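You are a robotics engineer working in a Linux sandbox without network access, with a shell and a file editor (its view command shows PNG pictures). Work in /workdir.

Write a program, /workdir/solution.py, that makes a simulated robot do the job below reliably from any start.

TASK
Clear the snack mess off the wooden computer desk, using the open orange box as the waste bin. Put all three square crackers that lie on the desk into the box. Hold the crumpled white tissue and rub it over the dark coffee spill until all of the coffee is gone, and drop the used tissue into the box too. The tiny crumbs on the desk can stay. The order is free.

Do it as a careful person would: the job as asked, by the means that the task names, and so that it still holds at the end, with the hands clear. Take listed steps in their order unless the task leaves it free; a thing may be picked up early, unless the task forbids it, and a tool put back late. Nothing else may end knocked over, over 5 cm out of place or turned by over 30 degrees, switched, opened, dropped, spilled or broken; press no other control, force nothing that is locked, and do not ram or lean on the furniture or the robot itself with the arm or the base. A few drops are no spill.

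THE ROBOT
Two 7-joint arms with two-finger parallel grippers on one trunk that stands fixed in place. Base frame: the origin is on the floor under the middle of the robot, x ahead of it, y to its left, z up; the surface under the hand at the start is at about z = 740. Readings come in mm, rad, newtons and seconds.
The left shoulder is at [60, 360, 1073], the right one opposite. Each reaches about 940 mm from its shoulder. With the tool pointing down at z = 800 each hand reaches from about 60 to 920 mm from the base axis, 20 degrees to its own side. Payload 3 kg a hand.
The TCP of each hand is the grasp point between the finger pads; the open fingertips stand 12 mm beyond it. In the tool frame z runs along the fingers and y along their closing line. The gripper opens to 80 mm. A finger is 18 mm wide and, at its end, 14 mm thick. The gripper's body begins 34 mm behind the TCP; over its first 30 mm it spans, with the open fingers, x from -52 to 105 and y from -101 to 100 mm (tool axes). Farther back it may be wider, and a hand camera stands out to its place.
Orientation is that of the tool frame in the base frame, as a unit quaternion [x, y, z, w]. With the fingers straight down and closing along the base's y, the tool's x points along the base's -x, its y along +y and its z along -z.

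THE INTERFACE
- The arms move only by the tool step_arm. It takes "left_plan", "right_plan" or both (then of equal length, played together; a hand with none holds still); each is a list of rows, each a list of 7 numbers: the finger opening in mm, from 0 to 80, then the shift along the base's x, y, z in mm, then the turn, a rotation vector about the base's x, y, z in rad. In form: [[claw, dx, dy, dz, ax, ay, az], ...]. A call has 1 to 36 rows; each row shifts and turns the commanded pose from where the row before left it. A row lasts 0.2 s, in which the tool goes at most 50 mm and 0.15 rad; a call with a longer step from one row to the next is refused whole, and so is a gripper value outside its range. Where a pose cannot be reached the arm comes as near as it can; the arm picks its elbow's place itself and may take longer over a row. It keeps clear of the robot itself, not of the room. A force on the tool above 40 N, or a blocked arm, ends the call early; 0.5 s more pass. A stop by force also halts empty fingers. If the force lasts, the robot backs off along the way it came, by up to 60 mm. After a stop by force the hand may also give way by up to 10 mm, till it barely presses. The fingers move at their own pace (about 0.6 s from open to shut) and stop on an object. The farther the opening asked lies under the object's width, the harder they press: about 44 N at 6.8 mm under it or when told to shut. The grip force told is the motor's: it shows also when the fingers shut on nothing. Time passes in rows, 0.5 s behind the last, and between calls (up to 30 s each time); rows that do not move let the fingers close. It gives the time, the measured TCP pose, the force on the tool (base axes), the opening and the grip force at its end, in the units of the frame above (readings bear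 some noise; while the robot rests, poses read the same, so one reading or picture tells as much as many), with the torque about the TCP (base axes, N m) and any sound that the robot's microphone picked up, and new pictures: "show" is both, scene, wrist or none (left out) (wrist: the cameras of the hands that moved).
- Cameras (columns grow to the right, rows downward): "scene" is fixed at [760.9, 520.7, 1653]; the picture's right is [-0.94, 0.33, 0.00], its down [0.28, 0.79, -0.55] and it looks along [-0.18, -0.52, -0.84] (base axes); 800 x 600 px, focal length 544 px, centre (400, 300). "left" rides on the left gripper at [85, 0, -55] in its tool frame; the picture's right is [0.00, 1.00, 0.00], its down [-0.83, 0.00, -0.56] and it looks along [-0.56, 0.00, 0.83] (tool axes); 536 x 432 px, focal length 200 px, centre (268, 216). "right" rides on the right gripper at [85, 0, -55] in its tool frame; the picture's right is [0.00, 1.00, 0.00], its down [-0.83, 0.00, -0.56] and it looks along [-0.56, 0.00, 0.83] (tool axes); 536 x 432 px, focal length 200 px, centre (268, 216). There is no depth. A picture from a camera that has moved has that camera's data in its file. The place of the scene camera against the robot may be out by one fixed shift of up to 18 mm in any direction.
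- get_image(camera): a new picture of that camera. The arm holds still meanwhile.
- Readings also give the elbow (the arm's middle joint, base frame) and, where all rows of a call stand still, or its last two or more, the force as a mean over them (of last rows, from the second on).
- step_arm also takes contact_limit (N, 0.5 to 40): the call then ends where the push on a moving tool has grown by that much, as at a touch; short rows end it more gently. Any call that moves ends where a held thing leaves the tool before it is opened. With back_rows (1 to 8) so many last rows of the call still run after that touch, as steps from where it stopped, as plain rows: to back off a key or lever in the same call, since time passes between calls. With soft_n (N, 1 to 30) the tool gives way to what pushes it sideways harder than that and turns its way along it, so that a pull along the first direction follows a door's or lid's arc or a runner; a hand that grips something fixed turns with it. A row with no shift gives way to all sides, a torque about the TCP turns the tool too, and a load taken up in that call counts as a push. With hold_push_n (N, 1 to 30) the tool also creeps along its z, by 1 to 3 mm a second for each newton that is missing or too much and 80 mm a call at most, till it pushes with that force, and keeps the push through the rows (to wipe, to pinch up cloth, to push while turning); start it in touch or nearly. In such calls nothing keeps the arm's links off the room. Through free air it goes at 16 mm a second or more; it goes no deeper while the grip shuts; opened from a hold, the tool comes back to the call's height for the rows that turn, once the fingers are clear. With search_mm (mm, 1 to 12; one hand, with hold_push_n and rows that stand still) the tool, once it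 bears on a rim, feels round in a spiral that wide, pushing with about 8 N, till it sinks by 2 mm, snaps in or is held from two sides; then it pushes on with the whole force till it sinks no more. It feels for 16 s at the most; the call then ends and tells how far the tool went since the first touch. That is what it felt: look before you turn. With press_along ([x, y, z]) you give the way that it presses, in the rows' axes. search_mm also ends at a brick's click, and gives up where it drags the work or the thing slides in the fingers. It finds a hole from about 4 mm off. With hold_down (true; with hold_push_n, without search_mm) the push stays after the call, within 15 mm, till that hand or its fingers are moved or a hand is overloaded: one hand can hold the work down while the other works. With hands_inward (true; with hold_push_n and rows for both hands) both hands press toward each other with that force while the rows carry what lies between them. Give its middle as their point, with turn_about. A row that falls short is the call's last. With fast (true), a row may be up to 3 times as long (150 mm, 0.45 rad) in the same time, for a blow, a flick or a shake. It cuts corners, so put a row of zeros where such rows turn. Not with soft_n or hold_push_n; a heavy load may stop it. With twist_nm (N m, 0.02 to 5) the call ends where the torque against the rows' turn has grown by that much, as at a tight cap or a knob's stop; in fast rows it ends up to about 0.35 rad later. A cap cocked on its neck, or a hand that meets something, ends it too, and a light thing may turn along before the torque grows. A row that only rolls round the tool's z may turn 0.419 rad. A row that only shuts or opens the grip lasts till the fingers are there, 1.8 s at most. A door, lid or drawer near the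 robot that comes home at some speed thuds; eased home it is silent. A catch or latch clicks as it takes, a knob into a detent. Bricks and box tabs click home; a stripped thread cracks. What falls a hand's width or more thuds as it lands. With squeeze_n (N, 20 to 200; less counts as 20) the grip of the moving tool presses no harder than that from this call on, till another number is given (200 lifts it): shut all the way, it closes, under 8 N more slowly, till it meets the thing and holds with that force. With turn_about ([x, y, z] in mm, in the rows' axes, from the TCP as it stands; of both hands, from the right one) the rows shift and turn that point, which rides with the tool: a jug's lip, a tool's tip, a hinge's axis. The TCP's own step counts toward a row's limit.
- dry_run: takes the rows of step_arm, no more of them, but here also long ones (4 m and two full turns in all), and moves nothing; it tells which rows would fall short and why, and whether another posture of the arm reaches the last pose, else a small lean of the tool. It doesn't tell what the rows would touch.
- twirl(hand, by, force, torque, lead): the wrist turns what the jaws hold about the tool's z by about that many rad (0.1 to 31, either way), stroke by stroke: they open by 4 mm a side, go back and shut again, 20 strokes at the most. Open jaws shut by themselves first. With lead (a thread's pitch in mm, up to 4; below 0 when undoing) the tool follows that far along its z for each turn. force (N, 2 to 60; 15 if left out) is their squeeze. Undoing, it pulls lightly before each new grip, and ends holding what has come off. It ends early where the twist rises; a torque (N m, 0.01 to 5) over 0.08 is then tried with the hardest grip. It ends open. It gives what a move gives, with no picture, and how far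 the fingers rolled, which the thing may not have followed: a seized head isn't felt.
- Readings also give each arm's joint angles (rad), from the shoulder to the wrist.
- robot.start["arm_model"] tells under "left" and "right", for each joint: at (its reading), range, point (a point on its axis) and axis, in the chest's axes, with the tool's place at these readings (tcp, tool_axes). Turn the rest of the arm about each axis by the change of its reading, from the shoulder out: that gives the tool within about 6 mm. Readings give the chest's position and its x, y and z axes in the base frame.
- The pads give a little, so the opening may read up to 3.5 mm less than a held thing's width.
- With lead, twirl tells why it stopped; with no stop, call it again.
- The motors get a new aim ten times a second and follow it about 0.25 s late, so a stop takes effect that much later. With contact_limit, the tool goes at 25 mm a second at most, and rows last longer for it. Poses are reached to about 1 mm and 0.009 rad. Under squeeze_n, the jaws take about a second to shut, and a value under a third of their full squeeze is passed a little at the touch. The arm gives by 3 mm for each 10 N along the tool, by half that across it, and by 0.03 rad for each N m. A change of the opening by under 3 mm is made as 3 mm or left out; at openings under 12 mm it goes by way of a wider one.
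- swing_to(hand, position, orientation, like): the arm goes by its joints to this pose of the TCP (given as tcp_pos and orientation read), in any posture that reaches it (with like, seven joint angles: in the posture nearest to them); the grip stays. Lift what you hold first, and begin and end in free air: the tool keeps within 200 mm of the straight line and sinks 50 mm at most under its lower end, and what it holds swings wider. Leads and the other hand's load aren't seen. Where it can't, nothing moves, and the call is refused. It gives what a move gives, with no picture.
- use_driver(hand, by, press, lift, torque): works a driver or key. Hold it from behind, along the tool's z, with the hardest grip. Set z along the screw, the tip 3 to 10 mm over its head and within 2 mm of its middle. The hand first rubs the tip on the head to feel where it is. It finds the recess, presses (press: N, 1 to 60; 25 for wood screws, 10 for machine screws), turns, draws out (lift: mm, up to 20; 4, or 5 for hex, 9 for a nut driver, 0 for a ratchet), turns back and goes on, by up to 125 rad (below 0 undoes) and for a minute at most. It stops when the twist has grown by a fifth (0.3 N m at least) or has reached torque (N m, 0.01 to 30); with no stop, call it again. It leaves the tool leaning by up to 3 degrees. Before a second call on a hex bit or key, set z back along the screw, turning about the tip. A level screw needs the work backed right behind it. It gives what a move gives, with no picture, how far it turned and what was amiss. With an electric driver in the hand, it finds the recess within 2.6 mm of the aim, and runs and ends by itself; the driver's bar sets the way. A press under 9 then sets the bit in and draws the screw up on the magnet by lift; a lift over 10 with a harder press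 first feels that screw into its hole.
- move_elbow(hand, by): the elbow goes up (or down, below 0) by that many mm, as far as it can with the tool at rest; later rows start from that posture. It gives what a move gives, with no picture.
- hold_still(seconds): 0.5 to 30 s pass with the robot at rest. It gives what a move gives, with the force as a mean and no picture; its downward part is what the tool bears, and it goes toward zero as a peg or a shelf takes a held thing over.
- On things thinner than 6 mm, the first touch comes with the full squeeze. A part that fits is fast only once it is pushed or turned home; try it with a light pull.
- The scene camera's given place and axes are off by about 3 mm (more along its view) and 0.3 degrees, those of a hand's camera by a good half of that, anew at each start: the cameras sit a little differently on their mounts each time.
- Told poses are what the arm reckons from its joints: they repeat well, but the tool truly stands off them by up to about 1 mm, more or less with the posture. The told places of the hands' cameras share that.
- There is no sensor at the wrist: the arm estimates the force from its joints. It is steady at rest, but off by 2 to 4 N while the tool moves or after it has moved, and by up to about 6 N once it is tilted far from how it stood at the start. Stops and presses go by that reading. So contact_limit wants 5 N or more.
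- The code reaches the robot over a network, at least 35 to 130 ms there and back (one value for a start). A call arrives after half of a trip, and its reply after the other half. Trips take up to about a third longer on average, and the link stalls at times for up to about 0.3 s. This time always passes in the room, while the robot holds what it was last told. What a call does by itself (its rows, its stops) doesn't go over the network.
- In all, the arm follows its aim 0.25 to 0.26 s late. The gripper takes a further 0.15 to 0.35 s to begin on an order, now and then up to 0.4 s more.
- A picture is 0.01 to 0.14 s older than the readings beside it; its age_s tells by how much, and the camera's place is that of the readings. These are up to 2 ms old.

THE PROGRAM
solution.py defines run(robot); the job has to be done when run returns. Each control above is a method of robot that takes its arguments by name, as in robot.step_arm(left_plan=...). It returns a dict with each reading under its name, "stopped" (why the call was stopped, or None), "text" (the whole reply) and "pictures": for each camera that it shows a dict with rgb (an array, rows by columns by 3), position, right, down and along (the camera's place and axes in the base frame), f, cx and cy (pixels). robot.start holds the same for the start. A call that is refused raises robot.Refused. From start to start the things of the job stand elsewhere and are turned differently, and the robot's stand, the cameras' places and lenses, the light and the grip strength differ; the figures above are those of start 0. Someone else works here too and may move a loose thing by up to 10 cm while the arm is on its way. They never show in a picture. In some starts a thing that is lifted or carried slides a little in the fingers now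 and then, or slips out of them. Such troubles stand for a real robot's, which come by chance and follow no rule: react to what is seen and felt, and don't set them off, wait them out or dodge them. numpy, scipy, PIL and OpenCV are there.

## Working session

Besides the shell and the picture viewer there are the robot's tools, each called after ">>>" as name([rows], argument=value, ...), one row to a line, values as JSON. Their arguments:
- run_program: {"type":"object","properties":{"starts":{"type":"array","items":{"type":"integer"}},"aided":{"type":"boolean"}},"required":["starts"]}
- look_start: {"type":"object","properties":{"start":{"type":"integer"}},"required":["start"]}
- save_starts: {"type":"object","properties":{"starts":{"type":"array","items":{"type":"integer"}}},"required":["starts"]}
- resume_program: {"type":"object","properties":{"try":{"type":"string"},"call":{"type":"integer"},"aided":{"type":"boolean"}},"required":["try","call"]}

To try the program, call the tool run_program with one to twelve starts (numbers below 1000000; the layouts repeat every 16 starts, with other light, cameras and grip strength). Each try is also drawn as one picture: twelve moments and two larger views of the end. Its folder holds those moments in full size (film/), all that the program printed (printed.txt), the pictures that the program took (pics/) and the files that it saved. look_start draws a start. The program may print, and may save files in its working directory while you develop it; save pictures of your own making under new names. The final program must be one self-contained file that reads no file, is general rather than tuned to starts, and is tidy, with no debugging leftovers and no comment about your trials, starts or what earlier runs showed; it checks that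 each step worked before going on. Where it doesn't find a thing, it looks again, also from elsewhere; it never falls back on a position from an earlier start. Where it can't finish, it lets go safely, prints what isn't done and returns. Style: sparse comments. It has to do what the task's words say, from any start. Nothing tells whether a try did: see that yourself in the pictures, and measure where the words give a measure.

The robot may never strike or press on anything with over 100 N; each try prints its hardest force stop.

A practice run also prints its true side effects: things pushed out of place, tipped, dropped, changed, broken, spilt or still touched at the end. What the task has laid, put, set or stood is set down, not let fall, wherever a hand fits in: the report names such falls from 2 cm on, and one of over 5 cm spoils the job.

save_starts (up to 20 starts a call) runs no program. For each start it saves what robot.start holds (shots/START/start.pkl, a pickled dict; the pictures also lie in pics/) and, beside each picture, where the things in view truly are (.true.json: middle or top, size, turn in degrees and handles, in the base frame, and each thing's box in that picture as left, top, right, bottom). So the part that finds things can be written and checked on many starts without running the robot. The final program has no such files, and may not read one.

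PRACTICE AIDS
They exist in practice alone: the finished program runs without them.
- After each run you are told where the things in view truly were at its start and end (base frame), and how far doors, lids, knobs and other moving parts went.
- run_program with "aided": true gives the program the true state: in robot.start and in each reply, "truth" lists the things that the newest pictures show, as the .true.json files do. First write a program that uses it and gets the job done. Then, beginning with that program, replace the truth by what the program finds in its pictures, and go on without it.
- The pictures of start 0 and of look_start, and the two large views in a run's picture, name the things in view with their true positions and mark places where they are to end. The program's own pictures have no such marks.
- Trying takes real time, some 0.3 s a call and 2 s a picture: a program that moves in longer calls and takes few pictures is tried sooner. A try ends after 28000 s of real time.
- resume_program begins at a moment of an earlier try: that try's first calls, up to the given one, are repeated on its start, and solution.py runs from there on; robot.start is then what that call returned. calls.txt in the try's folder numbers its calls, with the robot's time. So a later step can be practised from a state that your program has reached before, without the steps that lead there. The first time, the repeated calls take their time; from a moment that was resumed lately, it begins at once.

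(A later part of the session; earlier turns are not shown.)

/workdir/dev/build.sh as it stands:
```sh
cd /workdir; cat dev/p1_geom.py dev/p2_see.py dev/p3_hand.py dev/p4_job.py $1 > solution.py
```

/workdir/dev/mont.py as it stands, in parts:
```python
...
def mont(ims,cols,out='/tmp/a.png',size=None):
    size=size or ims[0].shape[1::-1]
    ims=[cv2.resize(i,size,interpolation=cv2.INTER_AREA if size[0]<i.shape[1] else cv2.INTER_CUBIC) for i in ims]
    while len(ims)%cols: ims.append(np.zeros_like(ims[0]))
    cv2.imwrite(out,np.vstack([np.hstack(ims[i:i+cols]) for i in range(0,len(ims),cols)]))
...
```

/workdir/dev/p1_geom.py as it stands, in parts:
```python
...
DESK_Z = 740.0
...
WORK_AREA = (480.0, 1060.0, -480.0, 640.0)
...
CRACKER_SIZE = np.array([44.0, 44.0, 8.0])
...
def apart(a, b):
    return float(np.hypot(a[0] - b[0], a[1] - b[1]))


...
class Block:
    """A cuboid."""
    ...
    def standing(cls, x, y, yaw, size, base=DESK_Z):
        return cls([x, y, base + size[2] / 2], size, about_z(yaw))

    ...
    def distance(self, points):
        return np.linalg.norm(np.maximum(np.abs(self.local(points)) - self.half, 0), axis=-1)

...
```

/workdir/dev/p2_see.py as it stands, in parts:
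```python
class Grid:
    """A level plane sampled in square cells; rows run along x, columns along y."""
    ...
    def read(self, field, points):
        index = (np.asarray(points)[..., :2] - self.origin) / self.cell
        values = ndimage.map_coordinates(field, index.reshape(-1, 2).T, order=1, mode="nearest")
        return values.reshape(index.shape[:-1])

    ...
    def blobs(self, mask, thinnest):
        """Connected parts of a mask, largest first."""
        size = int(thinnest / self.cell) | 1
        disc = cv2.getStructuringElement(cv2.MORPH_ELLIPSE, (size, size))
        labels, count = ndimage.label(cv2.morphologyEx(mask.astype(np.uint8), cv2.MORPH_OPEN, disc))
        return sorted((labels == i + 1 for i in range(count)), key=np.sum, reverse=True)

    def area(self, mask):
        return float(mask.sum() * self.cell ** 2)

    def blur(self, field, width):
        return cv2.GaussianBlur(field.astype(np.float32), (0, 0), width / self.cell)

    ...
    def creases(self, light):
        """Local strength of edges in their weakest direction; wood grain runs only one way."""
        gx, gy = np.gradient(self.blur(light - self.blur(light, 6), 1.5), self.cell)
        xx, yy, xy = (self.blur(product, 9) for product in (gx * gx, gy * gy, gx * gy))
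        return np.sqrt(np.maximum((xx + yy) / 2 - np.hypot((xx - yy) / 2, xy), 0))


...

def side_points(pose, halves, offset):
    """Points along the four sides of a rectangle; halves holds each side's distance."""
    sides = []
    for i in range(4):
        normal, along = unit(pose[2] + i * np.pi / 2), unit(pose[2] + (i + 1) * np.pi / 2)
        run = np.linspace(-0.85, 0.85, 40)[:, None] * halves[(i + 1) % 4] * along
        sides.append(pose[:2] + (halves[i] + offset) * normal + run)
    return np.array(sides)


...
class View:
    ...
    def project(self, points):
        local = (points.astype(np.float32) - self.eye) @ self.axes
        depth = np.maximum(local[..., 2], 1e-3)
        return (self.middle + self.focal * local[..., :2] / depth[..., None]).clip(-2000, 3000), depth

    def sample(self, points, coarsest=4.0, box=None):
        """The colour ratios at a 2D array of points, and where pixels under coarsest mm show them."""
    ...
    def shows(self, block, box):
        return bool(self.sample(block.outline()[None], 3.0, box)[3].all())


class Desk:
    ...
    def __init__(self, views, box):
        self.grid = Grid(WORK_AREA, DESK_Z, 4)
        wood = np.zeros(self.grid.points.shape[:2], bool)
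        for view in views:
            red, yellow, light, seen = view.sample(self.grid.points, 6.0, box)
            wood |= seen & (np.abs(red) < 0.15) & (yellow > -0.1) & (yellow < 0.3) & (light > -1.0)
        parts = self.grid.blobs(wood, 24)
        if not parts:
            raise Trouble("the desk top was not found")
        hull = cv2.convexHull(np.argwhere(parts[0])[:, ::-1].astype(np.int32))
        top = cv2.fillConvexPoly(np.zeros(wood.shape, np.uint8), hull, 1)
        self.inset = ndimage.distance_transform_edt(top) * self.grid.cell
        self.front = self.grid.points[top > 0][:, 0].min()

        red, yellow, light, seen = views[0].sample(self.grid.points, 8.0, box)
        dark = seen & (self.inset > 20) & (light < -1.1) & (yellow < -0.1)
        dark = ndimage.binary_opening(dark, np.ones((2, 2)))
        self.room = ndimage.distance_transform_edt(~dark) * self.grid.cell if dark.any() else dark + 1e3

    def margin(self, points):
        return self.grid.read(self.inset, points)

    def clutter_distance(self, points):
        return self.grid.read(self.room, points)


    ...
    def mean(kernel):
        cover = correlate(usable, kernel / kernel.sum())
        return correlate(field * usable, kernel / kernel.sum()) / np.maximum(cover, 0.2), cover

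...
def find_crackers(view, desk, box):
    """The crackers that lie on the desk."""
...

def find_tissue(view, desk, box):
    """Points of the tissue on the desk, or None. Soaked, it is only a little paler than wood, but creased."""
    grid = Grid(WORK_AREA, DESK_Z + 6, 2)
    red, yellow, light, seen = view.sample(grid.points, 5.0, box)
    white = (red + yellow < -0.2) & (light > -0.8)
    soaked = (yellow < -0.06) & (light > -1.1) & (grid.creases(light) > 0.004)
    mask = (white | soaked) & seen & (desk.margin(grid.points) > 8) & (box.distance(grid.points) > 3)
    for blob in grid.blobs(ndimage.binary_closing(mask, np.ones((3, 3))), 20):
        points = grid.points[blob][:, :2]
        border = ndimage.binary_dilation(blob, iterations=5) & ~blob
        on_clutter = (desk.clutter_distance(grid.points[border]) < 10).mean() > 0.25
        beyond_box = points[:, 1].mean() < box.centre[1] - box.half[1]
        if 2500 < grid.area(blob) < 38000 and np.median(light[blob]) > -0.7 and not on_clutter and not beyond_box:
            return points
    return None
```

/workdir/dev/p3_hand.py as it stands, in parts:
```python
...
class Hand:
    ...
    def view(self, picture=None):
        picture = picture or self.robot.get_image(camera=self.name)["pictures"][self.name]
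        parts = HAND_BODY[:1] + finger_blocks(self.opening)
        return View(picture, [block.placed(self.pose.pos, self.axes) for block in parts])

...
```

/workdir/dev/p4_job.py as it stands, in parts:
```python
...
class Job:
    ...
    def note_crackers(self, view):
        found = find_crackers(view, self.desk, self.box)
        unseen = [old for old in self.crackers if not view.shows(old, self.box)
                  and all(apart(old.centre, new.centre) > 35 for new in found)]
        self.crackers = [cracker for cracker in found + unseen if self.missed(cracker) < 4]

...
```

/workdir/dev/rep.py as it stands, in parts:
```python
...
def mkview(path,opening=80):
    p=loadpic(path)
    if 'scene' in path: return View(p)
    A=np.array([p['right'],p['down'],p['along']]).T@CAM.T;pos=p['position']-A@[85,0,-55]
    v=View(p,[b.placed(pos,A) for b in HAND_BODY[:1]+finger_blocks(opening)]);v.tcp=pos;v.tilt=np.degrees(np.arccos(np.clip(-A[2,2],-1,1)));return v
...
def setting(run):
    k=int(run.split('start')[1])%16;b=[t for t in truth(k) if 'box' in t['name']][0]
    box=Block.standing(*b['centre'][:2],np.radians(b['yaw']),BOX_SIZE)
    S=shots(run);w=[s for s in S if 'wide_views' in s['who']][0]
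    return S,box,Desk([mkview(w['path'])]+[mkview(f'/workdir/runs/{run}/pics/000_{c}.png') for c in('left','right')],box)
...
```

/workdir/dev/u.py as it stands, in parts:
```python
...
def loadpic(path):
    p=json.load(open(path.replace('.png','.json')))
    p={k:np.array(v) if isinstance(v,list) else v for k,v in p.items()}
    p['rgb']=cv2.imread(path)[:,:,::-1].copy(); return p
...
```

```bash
        for yaw, tilt, offset in itertools.product(hand.yaws(cracker.centre, 0.0, np.pi / 12),
                                                   np.radians(np.arange(-45, 46, 5)), (0, 10, -10)):
            pos = np.array([*(cracker.centre[:2] + offset * unit(yaw)), touch_height(tilt) + CRACKER_SIZE[2]])
            cost = (tilt / 0.4) ** 2 + (offset / 8) ** 2 + 0.1 * abs(yaw - hand.pose.yaw)
            options.append((cost, Pose(pos, yaw, tilt * unit(yaw))))
        return cheapest(options, lambda pose: self.risk(hand, pose))

    def plan_pinch(self, hand):
        """The best way to pinch up the middle of the tissue, with its cost."""
        centre = self.tissue.mean(axis=0)
        long_side = bearing(np.linalg.svd(self.tissue - centre, full_matrices=False)[2][0])
        best_yaw, options = long_side + (0 if hand is self.left else np.pi / 2), []
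        for yaw, tilt in itertools.product(hand.yaws(centre, best_yaw, np.pi / 8), np.radians(np.arange(-40, 41, 10))):
            cost = (wrap(yaw - best_yaw, np.pi) / 0.6) ** 2 + (tilt / 0.25) ** 2 + abs(yaw - hand.pose.yaw) / 4
            options.append((cost, Pose(np.array([*centre, touch_height(tilt) + 1]), yaw, tilt * unit(yaw))))
        return cheapest(options, lambda pose: self.risk(hand, pose, PINCH_OPENING))

    def plan_relay(self, hand, carry, radius):
        """Where to set a thing down, in the pose carry, so that the right hand gets it easily."""
        spots = Grid((self.desk.front, self.desk.front + 330, -250, 300), carry.pos[2], 15).points.reshape(-1, 3)
        options = []
        for spot in spots[self.desk.margin(spots) > radius + 10]:
            cost = (shortfall(self.right.slack(Pose(spot)), 35, 15) + shortfall(self.box.distance(spot), 120, 18)
                    + shortfall(self.desk.margin(spot), radius + 40, 20) + apart(spot, carry.pos) / 400
                    + shortfall(self.coffee_distance(spot), 60, 10)
                    + sum(shortfall(apart(spot, other.centre), 90, 10) for other in self.crackers))
            options.append((cost, carry.over(spot)))

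        def extra(pose):
            on_the_way = [carry.over(xy) for xy in np.linspace(carry.pos, pose.pos, 7)[1:-1]]
            blocked = any(np.isinf(self.risk(hand, between, hand.opening)) for between in on_the_way)
            return np.inf if blocked else self.risk(hand, pose, GRASP_OPENING)

        goal = cheapest(options, extra)[1]
        if goal is None:
            raise Trouble("there is no free place in the middle of the desk")
        return goal

    def plan_entry(self, height, keep_off):
        """Where the right hand lets go in the box, clear of the places keep_off; it only fits in lengthwise."""
        hand, box, options = self.right, self.box, []
        for yaw, along in itertools.product(hand.yaws(box.centre, box.yaw + np.pi / 2, np.pi), (-36, 0, 36)):
            pos = box.centre + np.array([*(along * unit(box.yaw) + HAND_OFF_CENTRE * unit(yaw)), 0])
            under = sum((np.abs(box.local(pos) - box.local(place))[:2] < (64, 48)).all() for place in keep_off)
            pos[2] = DESK_Z + BOX_WALL + height + CRACKER_SIZE[2] * (under > 0)
            cost = 2 * under + (along == 0) + abs(yaw - hand.pose.yaw) / 4
            options.append((cost, Pose(pos, yaw)))
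        pose = cheapest(options, lambda p: shortfall(hand.slack(p), 25, 8))[1]
        if hand.slack(pose) < 2:
            raise Trouble("the box is out of reach")
        return pose

    # Handling

    def lower_into_box(self, height, beside_crackers):
        """Bring the right hand's load down into the box, the TCP that high above what lies there."""
        hand = self.right
        for _ in range(3):
            view = self.look_at_box()
            entry = self.plan_entry(height, find_binned(view, self.box) if beside_crackers else [])
            hand.move(entry.at_height(LOOK_Z))
            hand.move(entry.at_height(TRAVEL_Z))
            if hand.feel(entry) < 14:
                return
            hand.rise(LOOK_Z)
        raise Trouble("the hand did not get into the box")

    def sight(self, hand, cracker, within):
        """The cracker as the hand's camera shows it now."""
        known = len(self.crackers)
        self.note_crackers(hand.view())
        for seen in self.crackers:
            if apart(seen.centre, cracker.centre) < within:
                return seen
        if len(self.crackers) >= known or hand.pose.pos[2] > TRAVEL_Z - 10:
            raise Trouble("the cracker is not where it was")
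        # From very near, the hand's shadow can hide a cracker that has not moved.
        self.crackers.append(cracker)
        return cracker

    def pick_cracker(self, hand, cracker, grasp):
        """Take hold of a cracker, looking again on the way down."""
        hand.claw = GRASP_OPENING
        hand.travel(grasp.at_height(TRAVEL_Z))
        for z in (DESK_Z + 65, DESK_Z + 30):
            cracker = self.sight(hand, cracker, 25)
            grasp = self.plan_grasp(hand, cracker, steadiness=10)[1]
            if grasp is None:
                raise Trouble("the cracker cannot be reached")
            if not hand.is_at(grasp.at_height(hand.pose.pos[2]), 15):
                hand.travel(grasp.at_height(TRAVEL_Z))
            hand.move(grasp.at_height(z), 30.0)
        cracker = self.sight(hand, cracker, 6)
        if hand.feel(grasp.at_height(grasp.pos[2] - 4)) > 7:
            raise Trouble("a finger came down on something")
        hand.move(grasp.at_height(hand.pose.pos[2] + 1))
        hand.take(GENTLE_OPENING, squeeze_n=20)
        self.crackers.remove(cracker)
        return cracker, grasp

    def drag_cracker(self, hand, cracker, touch):
        """Slide a cracker that the fingers cannot get round toward the middle of the desk."""
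        hand.claw = GRASP_OPENING
        hand.travel(touch.at_height(TRAVEL_Z))
        cracker = self.sight(hand, cracker, 8)
        self.crackers.remove(cracker)
        hand.claw = 4.0
        hand.move(touch.at_height(touch.pos[2] + 20), 30.0)
        way = self.plan_relay(hand, touch, 32).pos - touch.pos
        hand.feel(touch.at_height(touch.pos[2] - 3))
        step = way * min(1, 70 / max(np.linalg.norm(way), 1)) / 10
        hand.play([(*step, 0, 0, 0)] * 10, hold_push_n=5, press_along=DOWN)
        hand.rise()
        hand.release(GRASP_OPENING)
        self.note_crackers(hand.view())

    def carry_cracker(self, hand, cracker, grasp):
        """Take a cracker into the box, or to where the right hand gets it easily."""
        cracker, grasp = self.pick_cracker(hand, cracker, grasp)
        tilt = np.linalg.norm(grasp.lean)
        if hand is self.right and tilt < 0.4:
            self.lower_into_box(FINGERTIP + 3 + 30 * np.sin(tilt), beside_crackers=True)
            hand.release(hand.opening + 12)
            self.delivered += 1
            hand.rise()
            return
        taken_at = hand.pose
        carry = taken_at.at_height(taken_at.pos[2] + 14)
        goal = self.plan_relay(hand, carry, 32)
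        hand.move(carry, 20.0)
        hand.move(goal, 30.0)
        hand.feel(goal.at_height(taken_at.pos[2]))
        hand.release(GRASP_OPENING)
        xy = cracker.centre[:2] + goal.pos[:2] - taken_at.pos[:2]
        self.crackers.append(Block.standing(*xy, cracker.yaw, CRACKER_SIZE))
        hand.rise()
        if hand is self.left:
            self.note_crackers(hand.view())

    def clear_crackers(self):
        """Bring the easiest cracker one step on."""
        if not self.crackers:
            if max(len(find_binned(self.look_at_box(), self.box)), self.delivered) >= CRACKERS:
                return True
            for view in self.wide_views():
                self.note_crackers(view)
                if self.crackers:
                    break
            else:
                return False
        plans = []
        for planner, action, effort in ((self.plan_grasp, self.carry_cracker, 0), (self.plan_drag, self.drag_cracker, 12)):
            for cracker, hand in itertools.product(self.crackers, (self.right, self.left)):
                if all(plan[0] > effort for plan in plans) or not effort:
                    cost, pose = planner(hand, cracker)
                    cost += effort + 3 * (hand is self.left) + 5 * self.missed(cracker)
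                    plans.append((cost, action, hand, cracker, pose))
        _, action, hand, cracker, pose = min(plans, key=lambda plan: plan[0])
        self.misses.append(cracker.centre)
        if pose is None:
            self.crackers.remove(cracker)
            raise Trouble("a cracker is out of reach")
        self.make_room(hand)
        action(hand, cracker, pose)
        if action == self.carry_cracker:
            self.misses.pop()
        return None

    def pinch_tissue(self, hand):
        """Pinch up the tissue, looking again on the way down."""
        self.make_room(hand)
        hand.claw = PINCH_OPENING
        for _ in range(4):
            pinch = self.plan_pinch(hand)[1]
            if pinch is None:
                self.tissue = None
                raise Trouble("the tissue cannot be reached")
            hand.travel(pinch.at_height(TRAVEL_Z + 30))
            self.tissue = find_tissue(hand.view(), self.desk, self.box)
            if self.tissue is None:
                raise Trouble("the tissue is not where it was")
            if apart(self.tissue.mean(axis=0), pinch.pos) < 15:
                break
        hand.move(pinch.at_height(DESK_Z + 45))
        self.tissue = find_tissue(hand.view(), self.desk, self.box)
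        if self.tissue is not None and apart(self.tissue.mean(axis=0), pinch.pos) > 35:
            raise Trouble("the tissue has moved")
        self.tissue = None
        hand.feel(pinch.at_height(pinch.pos[2] - 5))
        hand.play([STILL] * 3, hold_push_n=4, press_along=DOWN)
        hand.take(0.0, hold_push_n=4, press_along=DOWN, squeeze_n=200)
        hand.rise()

    def rub(self, points, turn):
        """Rub the held tissue over an area, crosswise to the turn before."""
        hand, margin = self.left, min(12 + 5 * turn, 22)
        low, high = points.min(axis=0) - margin, points.max(axis=0) + margin
        centre, corners = (low + high) / 2, list(itertools.product(*zip(low, high)))
        options = [((tilt / 0.2) ** 2 + abs(yaw - hand.pose.yaw) / 2,
                    Pose(np.array([*centre, touch_height(tilt) + 1]), yaw, tilt * unit(hand.azimuth(centre))))
                   for yaw in hand.yaws(centre, hand.pose.yaw, np.pi / 6) for tilt in (0, 0.1, 0.2, 0.3, 0.4)]
        pose = cheapest(options, lambda p: max(self.risk(hand, p.over(corner)) for corner in corners))[1]
        if pose is None:
            self.film = self.film[:0]
            raise Trouble("the spill cannot be reached")
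        self.make_room(hand)
        hand.travel(pose.at_height(DESK_Z + 35))
        hand.feel(pose.at_height(pose.pos[2] - 5))
        stopped = hand.play(zigzag(hand.pose.pos[:2], low, high, turn % 2), hold_push_n=6, press_along=DOWN)
        on_desk = hand.pose.pos[2] < pose.pos[2] + 8
        hand.rise()
        return on_desk and not stopped

    def wipe(self):
        """Rub once more; the spill is gone when that takes up nothing and no film shows."""
        if self.coffee is None:
            self.coffee = self.search(find_coffee)
            if self.coffee is None:
                return False
        if not self.left.holding:
            if self.tissue is None:
                self.tissue = self.search(find_tissue)
            if self.tissue is None:
                return False
            self.pinch_tissue(self.left)
        if not self.spill_views:
            self.spill_views.append(self.look_at_spill())
            closer = find_coffee(self.spill_views[0], self.desk, self.box)
            self.coffee = self.coffee if closer is None else closer
            self.spill_views[0] = self.look_at_spill()
        if not self.rub(np.vstack([self.coffee, self.film]), len(self.spill_views) - 1):
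            return None
        view, centre = self.look_at_spill(), self.coffee.mean(axis=0)
        self.film = find_film(view, self.spill_views[0], centre, self.desk, self.box)
        taken_up = find_film(self.spill_views[-1], view, centre, self.desk, self.box)
        self.spill_views.append(view)
        clean = len(self.film) + len(taken_up) == 0 and find_coffee(view, self.desk, self.box) is None
        return True if clean else None

    def lay_tissue_down(self):
        hand = self.left
        self.make_room(hand)
        start = hand.within_reach(Pose(np.array([self.desk.front + 130, 200, DESK_Z + 16]), hand.pose.yaw))
        hand.travel(self.plan_relay(hand, start, 80).at_height(DESK_Z + 20))
        hand.release(80.0)
        hand.rise(TRAVEL_Z + 30)
        self.tissue = find_tissue(hand.view(), self.desk, self.box)

    def bin_tissue(self):
        """Bring the used tissue one step on toward the box."""
        self.coffee = None
        if self.creases_before is None:
            self.creases_before = crumpled_area(self.look_at_box(), self.box)
        if self.left.holding:
            self.lay_tissue_down()
        if self.tissue is None:
            self.tissue = self.search(find_tissue)
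        if self.tissue is None:
            return crumpled_area(self.look_at_box(), self.box) > self.creases_before + 1000
        if self.plan_pinch(self.right)[0] > self.plan_pinch(self.left)[0] + 6:
            self.pinch_tissue(self.left)
            return None
        self.pinch_tissue(self.right)
        self.right.rise(LOOK_Z)
        self.lower_into_box(45.0, beside_crackers=False)
        self.right.release(80.0)
        self.right.rise(LOOK_Z)
        return True if crumpled_area(self.look_at_box(), self.box) > self.creases_before + 1000 else None

    def finish(self):
        self.free_hands()
        for hand in (self.left, self.right):
            hand.travel(hand.rest)
        return True


def run(robot):
    job = Job(robot)
    crackers = coffee = tissue = False
    if job.attempt(job.survey, 3):
        crackers = job.attempt(job.clear_crackers, 24)
        coffee = job.attempt(job.wipe, 8)
        tissue = job.attempt(job.bin_tissue, 8)
        if not crackers:
            job.misses.clear()
            crackers = job.attempt(job.clear_crackers, 8)
    job.attempt(job.finish, 2)
    for done, what in ((crackers, "not all three crackers were seen in the box"),
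                       (coffee, "the coffee was not seen to be gone"),
                       (tissue, "the tissue was not seen in the box")):
        if not done:
            print(f"Not done: {what}.")
EOF
python3 - <<'EOF'
s=open('/workdir/dev/p9_log.py').read()
a=s.index('    for extra in');b=s.index('    t0 =')
s=s[:a]+'''    spy("find_binned", lambda r: [p[:2].round().tolist() for p in r])
    spy("find_film", lambda r: (round(len(r) * 2.25), r.min(0), r.max(0)) if len(r) else 0)
    spy("crumpled_area", round)
    import builtins

    def both(*a, **k):
        builtins.print(*a, **k)
        if "file" not in k:
            builtins.print("   PRINT", *a, file=log, flush=True)
    globals()["print"] = both
'''+s[b:]
s=s.replace('(r.mean(0), len(r) * 9)','(r.mean(0), len(r) * 4)').replace('if w not in ("play",))[:70]','if w not in ("play", "send", "attempt", "_run"))[:70]')
open('/workdir/dev/p9_log.py','w').write(s)
EOF
sh dev/build.sh dev/p9_log.py; python3 -m pyflakes solution.py 2>&1 | head; cat dev/t_see.py; cat dev/t_plan.py
```

```text
python3.13: No module named pyflakes
import sys,time;sys.path.insert(0,'dev')
from u import *
exec(open('dev/p1_geom.py').read()+open('dev/p2_see.py').read())
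np.set_printoptions(precision=1,suppress=True,linewidth=200)
def own(s,h):
    p=np.array(s[h+'_tcp_pos']);A=Rotation.from_quat(s[h+'_orientation']).as_matrix()
    return [b.placed(p,A) for b in HAND_BODY[:1]+finger_blocks(s[h+'_opening'])]
for k in range(int(sys.argv[1]),int(sys.argv[2])):
    s=start(k);T=truth(k);t0=time.time()
    V={c:View(s['pictures'][c],own(s,c) if c!='scene' else ()) for c in('left','right','scene')}
    b=[t for t in T if 'box' in t['name']][0];tb=Block.standing(*b['centre'][:2],np.radians(b['yaw']),BOX_SIZE)
    ti=[t for t in T if 'tissue' in t['name']][0]['centre']
    desk=Desk([V['left'],V['right']],tb);o=f'{k} front {desk.front-ti[0]:.0f}'
    for c,v in V.items():
        f=find_box(v);o+=f' | {c[0]} box '+('--' if f is None else '%.0f/%.1f'%(apart(f.centre,tb.centre),np.degrees(wrap(f.yaw-tb.yaw,np.pi))))
        o+=' cr'
        for q in find_crackers(v,desk,tb):
            t=min((t for t in T if t['name']=='cracker'),key=lambda t:apart(t['centre'],q.centre))
            d=apart(t['centre'],q.centre)
            o+=' %.0f/%.0f'%(d,np.degrees(wrap(q.yaw-np.radians(t['yaw']),np.pi/2))) if d<30 else f' FALSE{q.centre[:2]}'
        if c!='right':
            f=find_coffee(v,desk,tb);o+=' cof '+('--' if f is None else '%.0f'%apart(f.mean(0),(ti[0]+12,ti[1]-205)))
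            f=find_tissue(v,desk,tb);o+=' tis '+('--' if f is None else '%.0f'%apart(f.mean(0),ti))
    print(o,'%.1fs'%(time.time()-t0))
import sys,time,types;sys.path.insert(0,'dev')
from u import *
exec(open('solution.py').read())
np.set_printoptions(precision=0,suppress=True,linewidth=200)
for k in range(16):
    s=start(k);T=truth(k);J=Job(types.SimpleNamespace(start=s))
    b=[t for t in T if 'box' in t['name']][0];J.box=Block.standing(*b['centre'][:2],np.radians(b['yaw']),BOX_SIZE)
    V=[h.view(s['pictures'][h.name]) for h in(J.left,J.right)];J.desk=Desk(V,J.box);J.coffee=find_coffee(V[0],J.desk,J.box)
    J.crackers=[Block.standing(*t['centre'][:2],np.radians(t['yaw']),CRACKER_SIZE) for t in T if t['name']=='cracker']
    t0=time.time();o=f'{k} '
    for c in J.crackers:
        P=[(J.plan_grasp(h,c),h) for h in(J.right,J.left)];(cost,g),h=min(P,key=lambda p:p[0][0]+3*(p[1] is J.left))
        if g is None:o+=' NONE';continue
        o+=f"| {h.name[0]} c{cost:.1f} yaw{np.degrees(g.yaw):.0f} sk{np.degrees(wrap(g.yaw-c.yaw,np.pi/2)):.0f} t{np.degrees(g.lean@unit(g.yaw)):.0f} o{apart(g.pos,c.centre):.0f} sl{h.slack(g):.0f} "
    e=J.plan_entry();print(o,'| entry',e.pos,round(np.degrees(e.yaw)),round(J.right.slack(e)),'%.1fs'%(time.time()-t0))
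```

```bash
cd /workdir; cat > dev/t6.py <<'EOF'
exec(open('/workdir/dev/rep.py').read())
import time
for run in sys.argv[1:]:
    S,box,desk=setting(run);miss=[];false=[];err=[];tis=[];T0=0;n=0
    for s in S:
        if s['cam']=='scene' or not s['truth']: continue
        v=mkview(s['path'],s['op'])
        if any(w in s['who'] for w in('cracker','wide','sight')) and 'box' not in s['who']:
            T=[t for t in s['truth'] if t[0]=='crac' and t[1][2]<746 and t[1][0]<2000]
            t0=time.time();F=find_crackers(v,desk,box);T0+=time.time()-t0;n+=1
            for f in F:
                d=min([apart(f.centre,t[1]) for t in T],default=99)
                (err.append(d) if d<15 else false.append((s['n'],*f.centre[:2].round().tolist())))
            for t in T:
                b=Block.standing(*t[1][:2],np.radians(t[2]),CRACKER_SIZE)
                if v.shows(b,box) and all(apart(f.centre,t[1])>15 for f in F): miss.append((s['n'],round(v.tcp[2]),round(apart(t[1],v.tcp))))
        if any(w in s['who'] for w in('tissue','wide','view<wipe')) and s['op']>20:
            t=[t for t in s['truth'] if t[0]=='crum']
            f=find_tissue(v,desk,box)
            tis.append((s['n'],round(v.tcp[2]),None if f is None else (round(apart(f.mean(0),t[0][1])) if t else 'FALSE')))
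    print(run,'err',np.percentile(err,[50,90,100]),'%.2fs'%(T0/n),'\n miss',miss[:14],'\n false',false[:10],'\n tis',tis)
EOF
python3 dev/t6.py 007_start0 007_start7 007_start10 007_start15 | sed 's/, /,/g'; sed -i 's/f=find_box(v);/f=find_box(v,tb);/' dev/t_see.py; python3 dev/t_see.py 0 48 > /tmp/o.txt; grep -c FALSE /tmp/o.txt; head -16 /tmp/o.txt
```

```text
007_start0 err [1.53 2.93 4.05] 0.58s 
 miss [] 
 false [(9,862.0,228.0)] 
 tis [(6,1019,5),(89,924,3),(91,785,17),(140,924,4)]
007_start7 err [2.48 2.91 3.65] 0.55s 
 miss [] 
 false [] 
 tis [(6,1020,1),(47,1019,2),(56,1020,2),(65,1018,0),(74,1019,0),(83,1018,1),(92,1020,0),(101,1019,1),(110,1018,2),(119,1019,1),(128,1019,1),(137,1020,1),(150,925,1),(152,786,16),(200,925,15),(203,926,13),(205,786,11)]
007_start10 err [1.31 2.02 5.04] 0.57s 
 miss [] 
 false [(14,840.0,33.0),(137,703.0,50.0),(140,705.0,50.0),(142,703.0,50.0),(150,705.0,50.0),(152,703.0,49.0),(160,705.0,51.0),(162,703.0,49.0),(170,705.0,51.0),(172,703.0,49.0)] 
 tis [(9,1019,2),(111,1020,2),(120,1020,2),(137,1019,2),(191,925,3),(193,785,18),(243,925,12),(246,925,13),(248,926,359),(250,785,None)]
007_start15 err [3.66 4.56 4.65] 0.60s 
 miss [] 
 false [] 
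 tis [(6,1018,5)]
0
0 front -140 | l box -- cr 2/0 3/-1 4/-0 cof 19 tis 1 | r box 2/0.1 cr 4/0 3/-2 3/-3 | s box 13/0.9 cr 13/0 13/0 15/-0 cof 12 tis 20 2.6s
1 front -138 | l box -- cr 3/3 3/-3 2/-1 cof 17 tis 1 | r box 1/-0.3 cr 5/-1 3/10 3/-0 | s box 10/-0.0 cr 10/-0 11/1 6/3 cof 10 tis 9 2.6s
2 front -136 | l box -- cr 4/0 4/2 7/5 cof 20 tis 2 | r box 4/-0.2 cr 1/1 3/-0 0/-0 | s box 8/0.4 cr 9/0 9/1 12/1 cof 6 tis 10 2.5s
3 front -136 | l box -- cr 4/1 3/0 1/-0 cof 19 tis 3 | r box -- cr 1/1 2/-0 2/-3 | s box 11/0.9 cr 10/1 10/-1 10/0 cof 22 tis 11 2.5s
4 front -132 | l box -- cr 3/-1 4/4 3/0 cof 20 tis 2 | r box 3/-0.0 cr 2/-1 2/-0 3/1 | s box 6/0.2 cr 8/-0 7/-0 6/0 cof 11 tis 17 2.6s
5 front -136 | l box -- cr 2/-0 3/-1 4/-2 cof 15 tis 5 | r box 2/-0.1 cr 1/0 1/-0 3/-1 | s box 10/0.2 cr 12/-0 11/1 15/1 cof 21 tis 16 2.6s
6 front -144 | l box -- cr 7/1 9/-0 8/-0 cof 14 tis 8 | r box 3/-0.1 cr 0/-1 1/0 1/-3 | s box 5/0.5 cr 5/0 4/-1 4/0 cof 19 tis 3 2.6s
7 front -136 | l box -- cr 4/-1 4/-1 2/0 cof 20 tis 1 | r box 3/-0.3 cr 1/-1 3/0 2/2 | s box 11/-0.3 cr 16/1 7/-1 6/1 cof 26 tis 4 2.6s
8 front -132 | l box -- cr 1/0 1/2 1/-0 cof 18 tis 5 | r box 3/0.2 cr 5/-0 4/0 7/2 | s box 7/0.6 cr 5/0 6/0 7/-0 cof 13 tis 10 2.6s
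9 front -140 | l box -- cr 4/-0 2/-1 3/3 cof 21 tis 3 | r box 2/-0.1 cr 12/-2 2/-3 5/1 | s box 14/-0.1 cr 8/-1 11/0 10/-0 cof 27 tis 11 2.5s
10 front -132 | l box -- cr 2/-0 2/1 1/-1 cof 16 tis 2 | r box 3/0.0 cr 1/-0 2/0 1/-1 | s box 4/0.2 cr 7/0 8/-1 7/1 cof 12 tis 14 2.5s
11 front -148 | l box -- cr 3/2 4/-1 cof 16 tis 4 | r box 4/-0.3 cr 2/0 2/1 5/-1 | s box 18/0.0 cr 6/-1 20/-2 17/0 cof 15 tis 16 2.5s
12 front -136 | l box -- cr 0/-0 1/-1 1/-0 cof 16 tis 2 | r box 4/-0.4 cr 2/2 3/-1 2/-1 | s box 7/0.1 cr 10/1 11/-3 10/0 cof 9 tis 12 2.5s
13 front -132 | l box -- cr 5/-2 3/-0 5/1 cof 20 tis 4 | r box 6/-0.0 cr 4/-1 4/1 3/1 | s box 12/-0.0 cr 14/-1 14/-0 16/-1 cof 32 tis -- 2.6s
14 front -152 | l box -- cr 1/-0 1/0 2/-2 cof 15 tis 4 | r box 3/-0.1 cr 1/-0 2/-0 1/1 | s box 8/0.2 cr 16/1 6/0 7/-1 cof 16 tis 8 2.5s
15 front -140 | l box -- cr 3/1 3/1 2/-0 cof 17 tis 4 | r box -- cr 2/0 2/-0 | s box 8/-0.0 cr 10/-0 10/0 10/0 cof 22 tis 10 2.4s
```

```bash
cd /workdir; cat > /tmp/t.py <<'EOF'
exec(open('/workdir/dev/rep.py').read())
S,box,desk=setting('007_start10')
s=[s for s in S if s['n']==248][0];v=mkview(s['path'],s['op']);f=find_tissue(v,desk,box);print(v.tcp,v.tilt,f.mean(0),len(f)*4,s['truth'])
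im=cv2.imread(s['path']);px,_=v.project(np.c_[f,np.full(len(f),746)])
for p in px[::7]:cv2.circle(im,(int(p[0]),int(p[1])),1,(255,0,0))
cv2.imwrite('/tmp/a.png',im)
EOF
python3 /tmp/t.py; grep -c "tis --" /tmp/o.txt; awk '{for(i=1;i<=NF;i++) if($i=="tis" && ($(i+1)>25 || $(i+1)=="--")) print $1,i,$(i+1)}' /tmp/o.txt
```

```text
[666.74 140.09 925.53] 9.571751194824149 [651.51 478.5 ] 33380 [('shoe', [755.0, -200.0, 798.0], 0.0), ('crac', [5050.0, 5750.0, -59996.0], -98.0), ('crum', [670.0, 120.0, 751.0], None)]
2
13 34 --
35 34 353
36 34 --
42 32 43
```

View /tmp/a.png

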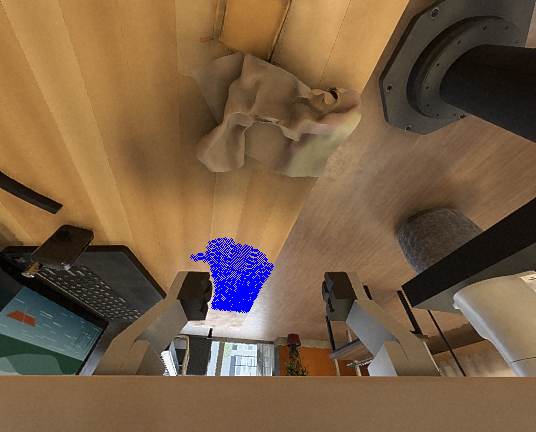

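```bash
cd /workdir; python3 - <<'EOF'
s=open('dev/p2_see.py').read()
a=s.index('def find_tissue')
s=s[:a]+'''def find_tissue(view, desk, box):
    """Points of the tissue on the desk, or None. Soaked, it is only a little paler than wood, but creased."""
    grid = Grid(WORK_AREA, DESK_Z + 6, 2)
    red, yellow, light, seen = view.sample(grid.points, 5.0, box)
    usable = seen & (desk.margin(grid.points) > 8) & (box.distance(grid.points) > 3)
    pale = -red - yellow
    white, soaked = (pale > 0.2) & (light > -0.8), (yellow < -0.06) & (light > -1.1) & (grid.creases(light) > 0.004)
    best, found = 0.06, None
    for mask in (white & (pale > 0.33), white | soaked):
        for blob in grid.blobs(ndimage.binary_closing(mask & usable, np.ones((3, 3))), 20):
            points = grid.points[blob][:, :2]
            outer = ndimage.binary_dilation(blob, iterations=5) & ~blob
            inner = blob & ~ndimage.binary_erosion(blob, iterations=5)
            on_clutter = (desk.clutter_distance(grid.points[outer]) < 10).mean() > 0.25
            beyond_box = points[:, 1].mean() < box.centre[1] - box.half[1]
            if on_clutter or beyond_box or np.median(light[blob]) < -0.7 or not 2500 < grid.area(blob) < 38000:
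                continue
            # Sheen on the wood is pale too, but has no sharp outline.
            outline = np.median(pale[inner]) - np.median(pale[outer & seen])
            if outline > best:
                best, found = outline, points
    return found


'''
open('dev/p2_see.py','w').write(s)
s=open('dev/p4_job.py').read()
s=s.replace('''        found = find_crackers(view, self.desk, self.box)
        unseen''','''        found = [new for new in find_crackers(view, self.desk, self.box) if view.shows(new, self.box)
                 or all(apart(old.centre, new.centre) > 45 for old in self.crackers)]
        unseen''')
open('dev/p4_job.py','w').write(s)
EOF
sed 's/            if outline > best:/            print("  ",round(outline,2),int(grid.area(blob)),points.mean(0).round(),end="")\n            if outline > best:/' dev/p2_see.py > /tmp/p2.py
cat > /tmp/t.py <<'EOF'
exec(open('/workdir/dev/rep.py').read());exec(open('/tmp/p2.py').read())
for run,ns in (('007_start0',(6,89,91,140)),('007_start7',(200,203,205)),('007_start10',(193,243,246,248,250))):
    S,box,desk=setting(run)
    for s in S:
        if s['n'] in ns: print(run,s['n'],[t[1] for t in s['truth'] if t[0]=='crum'],end='');find_tissue(mkview(s['path'],s['op']),desk,box);print()
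EOF
python3 /tmp/t.py;  python3 dev/t_see.py 0 48 > /tmp/o.txt; awk '{for(i=1;i<=NF;i++) if($i=="tis" && ($(i+1)>25 || $(i+1)=="--")) print $1,i,$(i+1)}' /tmp/o.txt
```

```text
007_start0 6 [[716.0, 382.0, 745.0]]   0.41 27716 [717. 379.]   0.38 30404 [717. 377.]
007_start0 89 [[716.0, 382.0, 745.0]]   0.4 27032 [717. 382.]   0.39 29128 [713. 382.]
007_start0 91 [[716.0, 382.0, 745.0]]   0.44 21652 [705. 387.]   0.42 23736 [701. 391.]
007_start0 140 [[683.0, 78.0, 753.0]]   0.22 9148 [919. 516.]   0.08 17984 [683.  82.]   0.42 9688 [918. 515.]
007_start7 200 [[680.0, 72.0, 750.0]]   0.17 3700 [638. 102.]   0.08 17528 [669.  81.]
007_start7 203 [[680.0, 72.0, 750.0]]   0.18 4440 [637.  90.]   0.1 17660 [669.  79.]
007_start7 205 [[680.0, 72.0, 750.0]]   0.19 5848 [645.  86.]   0.1 15100 [671.  79.]
007_start10 193 [[716.0, 332.0, 745.0]]   0.46 21960 [704. 337.]   0.43 23968 [700. 341.]
007_start10 243 [[670.0, 120.0, 751.0]]   0.17 3472 [614. 133.]   0.13 16244 [670. 132.]
007_start10 246 [[670.0, 120.0, 751.0]]   0.01 9752 [910. 491.]   0.28 4800 [621. 128.]   0.12 18620 [671. 133.]   0.02 11980 [913. 485.]
007_start10 248 [[670.0, 120.0, 751.0]]   -0.12 24988 [647. 514.]   -0.08 33380 [652. 479.]   0.09 16028 [670. 142.]
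007_start10 250 [[670.0, 120.0, 751.0]]   0.4 31988 [652. 386.]
35 34 353
```

```bash
cd /workdir; python3 - <<'EOF'
s=open('dev/p2_see.py').read()
a=s.index('def find_tissue')
s=s[:a]+'''def find_tissue(view, desk, box):
    """Points of the tissue on the desk, or None. Soaked, it is only a little paler than wood, but creased."""
    grid = Grid(WORK_AREA, DESK_Z + 6, 2)
    red, yellow, light, seen = view.sample(grid.points, 5.0, box)
    # Sheen makes wood pale too, but only at a low angle and without a sharp outline.
    steep = np.linalg.norm(grid.points - view.eye, axis=-1) < 2.2 * (view.eye[2] - DESK_Z)
    usable = seen & steep & (desk.margin(grid.points) > 8) & (box.distance(grid.points) > 3)
    usable &= desk.clutter_distance(grid.points) > 0
    pale = -red - yellow
    white = (pale > 0.2) & (light > -0.8)
    soaked = (yellow < -0.06) & (light > -1.1) & (grid.creases(light) > 0.004)
    for mask in (white | soaked, white & (pale > 0.33)):
        for blob in grid.blobs(ndimage.binary_closing(mask & usable, np.ones((3, 3))), 20):
            points = grid.points[blob][:, :2]
            outer = ndimage.binary_dilation(blob, iterations=5) & ~blob & seen
            inner = blob & ~ndimage.binary_erosion(blob, iterations=5)
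            if (2500 < grid.area(blob) < 38000 and np.median(light[blob]) > -0.7
                    and np.median(pale[inner]) - np.median(pale[outer]) > 0.04
                    and (desk.clutter_distance(grid.points[outer]) < 10).mean() < 0.25
                    and points[:, 1].mean() > box.centre[1] - box.half[1]):
                return points
    return None


'''
old=s[s.index("        dark = ndimage.binary_opening"):s.index("    def margin(self")]
s=s.replace(old,'''        clutter = np.zeros(wood.shape, bool)
        for part in self.grid.blobs(dark, 8):
            clutter |= filled(part)
        self.room = ndimage.distance_transform_edt(~clutter) * self.grid.cell if clutter.any() else clutter + 1e3

''')
s=s.replace('''        hull = cv2.convexHull(np.argwhere(parts[0])[:, ::-1].astype(np.int32))
        top = cv2.fillConvexPoly(np.zeros(wood.shape, np.uint8), hull, 1)
''','''        top = filled(parts[0])
''').replace('self.grid.points[top > 0]','self.grid.points[top]')
s=s.replace('''def side_points(''','''def filled(mask):
    """The convex hull of a mask."""
    hull = cv2.convexHull(np.argwhere(mask)[:, ::-1].astype(np.int32))
    return cv2.fillConvexPoly(np.zeros(mask.shape, np.uint8), hull, 1) > 0


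def side_points(''')
open('dev/p2_see.py','w').write(s)
EOF
cat > /tmp/t.py <<'EOF'
exec(open('/workdir/dev/rep.py').read())
ims=[]
for run,ns in (('007_start0',(6,89,91,140)),('007_start7',(200,203,205)),('007_start10',(193,243,246,248,250)),('007_start15',(6,))):
    S,box,desk=setting(run)
    w=[s for s in S if 'wide' in s['who']][0]
    im=top(loadpic(w['path']),740,*WORK_AREA,4)[:,:,::-1].copy();im[desk.room==0]=(255,0,0);im[desk.inset==0]//=2;ims.append(im)
    for s in S:
        if s['n'] in ns:
            f=find_tissue(mkview(s['path'],s['op']),desk,box);print(run,s['n'],[t[1] for t in s['truth'] if t[0]=='crum'],None if f is None else (f.mean(0),len(f)*4))
mont(ims,2,size=(700,362))
EOF
python3 /tmp/t.py;  python3 dev/t_see.py 0 48 > /tmp/o.txt; awk '{for(i=1;i<=NF;i++) if($i=="tis" && ($(i+1)>25 || $(i+1)=="--")) print $1,i,$(i+1)}' /tmp/o.txt
```

```text
007_start0 6 [[716.0, 382.0, 745.0]] (array([716.95, 376.73]), 30404)
007_start0 89 [[716.0, 382.0, 745.0]] (array([713.35, 381.95]), 29128)
007_start0 91 [[716.0, 382.0, 745.0]] (array([701.2, 390.7]), 23736)
007_start0 140 [[683.0, 78.0, 753.0]] (array([682.61,  81.82]), 17984)
007_start7 200 [[680.0, 72.0, 750.0]] (array([668.76,  81.18]), 17528)
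007_start7 203 [[680.0, 72.0, 750.0]] (array([668.72,  79.22]), 17660)
007_start7 205 [[680.0, 72.0, 750.0]] (array([666.34,  82.2 ]), 14248)
007_start10 193 [[716.0, 332.0, 745.0]] (array([700.17, 341.05]), 23968)
007_start10 243 [[670.0, 120.0, 751.0]] (array([670.3 , 131.85]), 16244)
007_start10 246 [[670.0, 120.0, 751.0]] (array([670.55, 133.38]), 18620)
007_start10 248 [[670.0, 120.0, 751.0]] (array([658.42, 412.27]), 18792)
007_start10 250 [[670.0, 120.0, 751.0]] (array([669.05, 149.57]), 10808)
007_start15 6 [[716.0, 282.0, 745.0]] (array([711.56, 285.08]), 29848)
42 32 43
```

View /tmp/a.png

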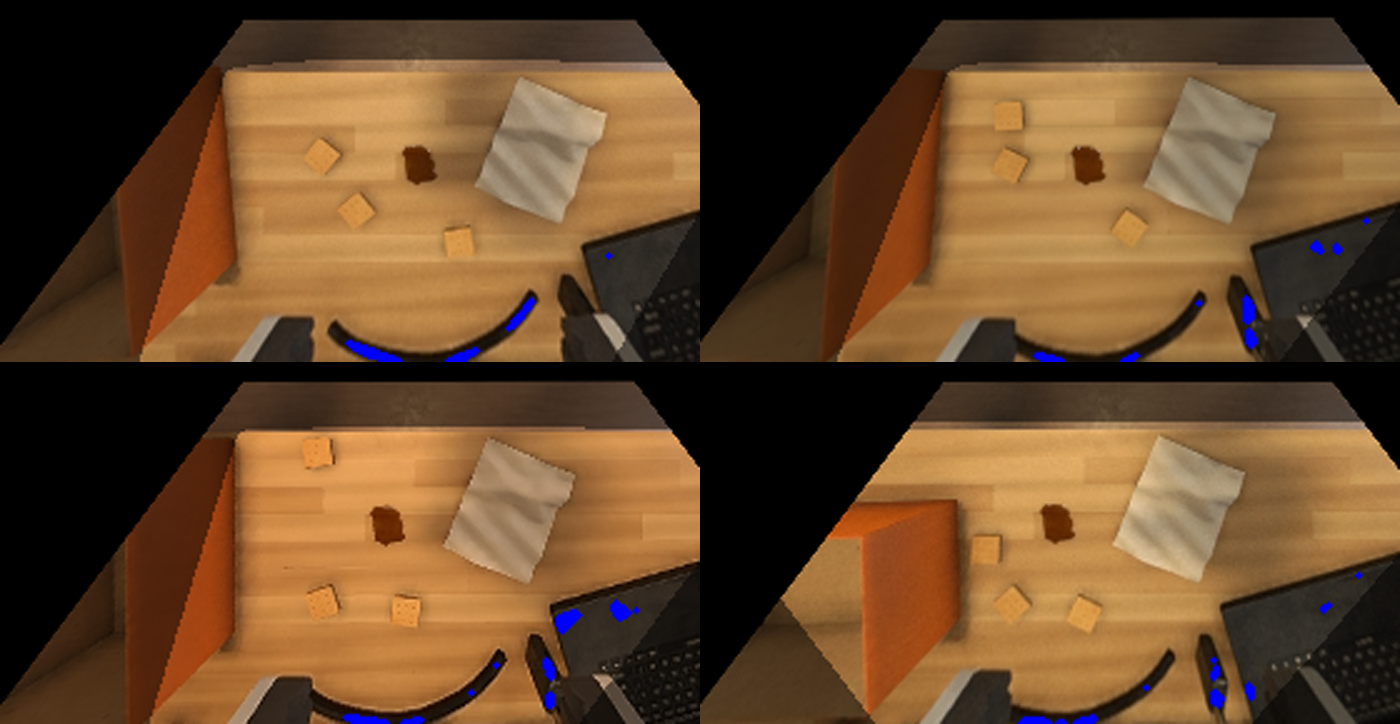

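```bash
cd /workdir; python3 - <<'EOF'
s=open('dev/p2_see.py').read()
s=s.replace('''        dark = seen & (self.inset > 20) & (light < -1.1) & (yellow < -0.1)
''','''        grey, black = (light < -0.7) & (red + yellow < -0.3), (light < -1.5) & (yellow < 0.3)
        dark = seen & (self.inset > 12) & (grey | black)
''').replace("self.grid.blobs(dark, 8)","self.grid.blobs(dark, 12)")
s=s.replace('''            outer = ndimage.binary_dilation(blob, iterations=5) & ~blob & seen
            inner = blob & ~ndimage.binary_erosion(blob, iterations=5)
''','''            outline = ndimage.binary_dilation(blob) & ~blob
''').replace('''                    and np.median(pale[inner]) - np.median(pale[outer]) > 0.04
                    and (desk.clutter_distance(grid.points[outer]) < 10).mean() < 0.25
''','''                    and np.median(sharpness[outline]) > 0.008
                    and (desk.clutter_distance(grid.points[outline]) < 10).mean() < 0.25
''').replace('''    for mask in (white | soaked, white''','''    slopes = [np.hypot(*np.gradient(grid.blur(field, 1.5), grid.cell)) for field in (pale, light / 2)]
    sharpness = ndimage.maximum_filter(np.hypot(*slopes), 5)
    for mask in (white | soaked, white''')
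open('dev/p2_see.py','w').write(s)
s=s.replace('''            if (2500 < grid.area(blob) < 38000''','''            if grid.area(blob)>2500: print("   cand",points.mean(0).round(),int(grid.area(blob)),np.percentile(sharpness[outline],[25,50]).round(4).tolist(),end="")
            if (2500 < grid.area(blob) < 0''')
open('/tmp/p2.py','w').write(s)
EOF
sed -i '1a exec(open("/tmp/p2.py").read())' /tmp/t.py; python3 /tmp/t.py | sed 's/007_start.*None//'
```

```text
   cand [717. 377.] 30404 [0.0631, 0.0747]   cand [717. 379.] 27716 [0.0723, 0.0774]
   cand [713. 382.] 29128 [0.07, 0.0866]   cand [717. 382.] 27032 [0.0768, 0.0921]
   cand [701. 391.] 23736 [0.0413, 0.0904]   cand [705. 387.] 21652 [0.0886, 0.1008]
   cand [683.  82.] 17984 [0.0137, 0.0307]
   cand [669.  81.] 17528 [0.0135, 0.035]   cand [638. 102.] 3700 [0.0449, 0.0512]
   cand [669.  79.] 17660 [0.0199, 0.0396]   cand [637.  90.] 4440 [0.0435, 0.0588]
   cand [666.  82.] 14248 [0.0213, 0.0581]   cand [645.  86.] 5848 [0.0363, 0.0682]
   cand [700. 341.] 23968 [0.0404, 0.0977]   cand [704. 337.] 21960 [0.0967, 0.1108]
   cand [670. 132.] 16244 [0.0304, 0.0472]   cand [614. 133.] 3472 [0.0415, 0.049]
   cand [671. 133.] 18620 [0.0227, 0.0559]   cand [621. 128.] 4800 [0.0609, 0.0874]
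   cand [658. 412.] 18792 [0.007, 0.0111]   cand [670. 142.] 16028 [0.0174, 0.0362]   cand [654. 444.] 10400 [0.0078, 0.0102]
   cand [669. 150.] 10808 [0.0266, 0.052]
   cand [712. 285.] 29848 [0.0645, 0.0748]   cand [712. 283.] 27716 [0.0721, 0.0763]
```

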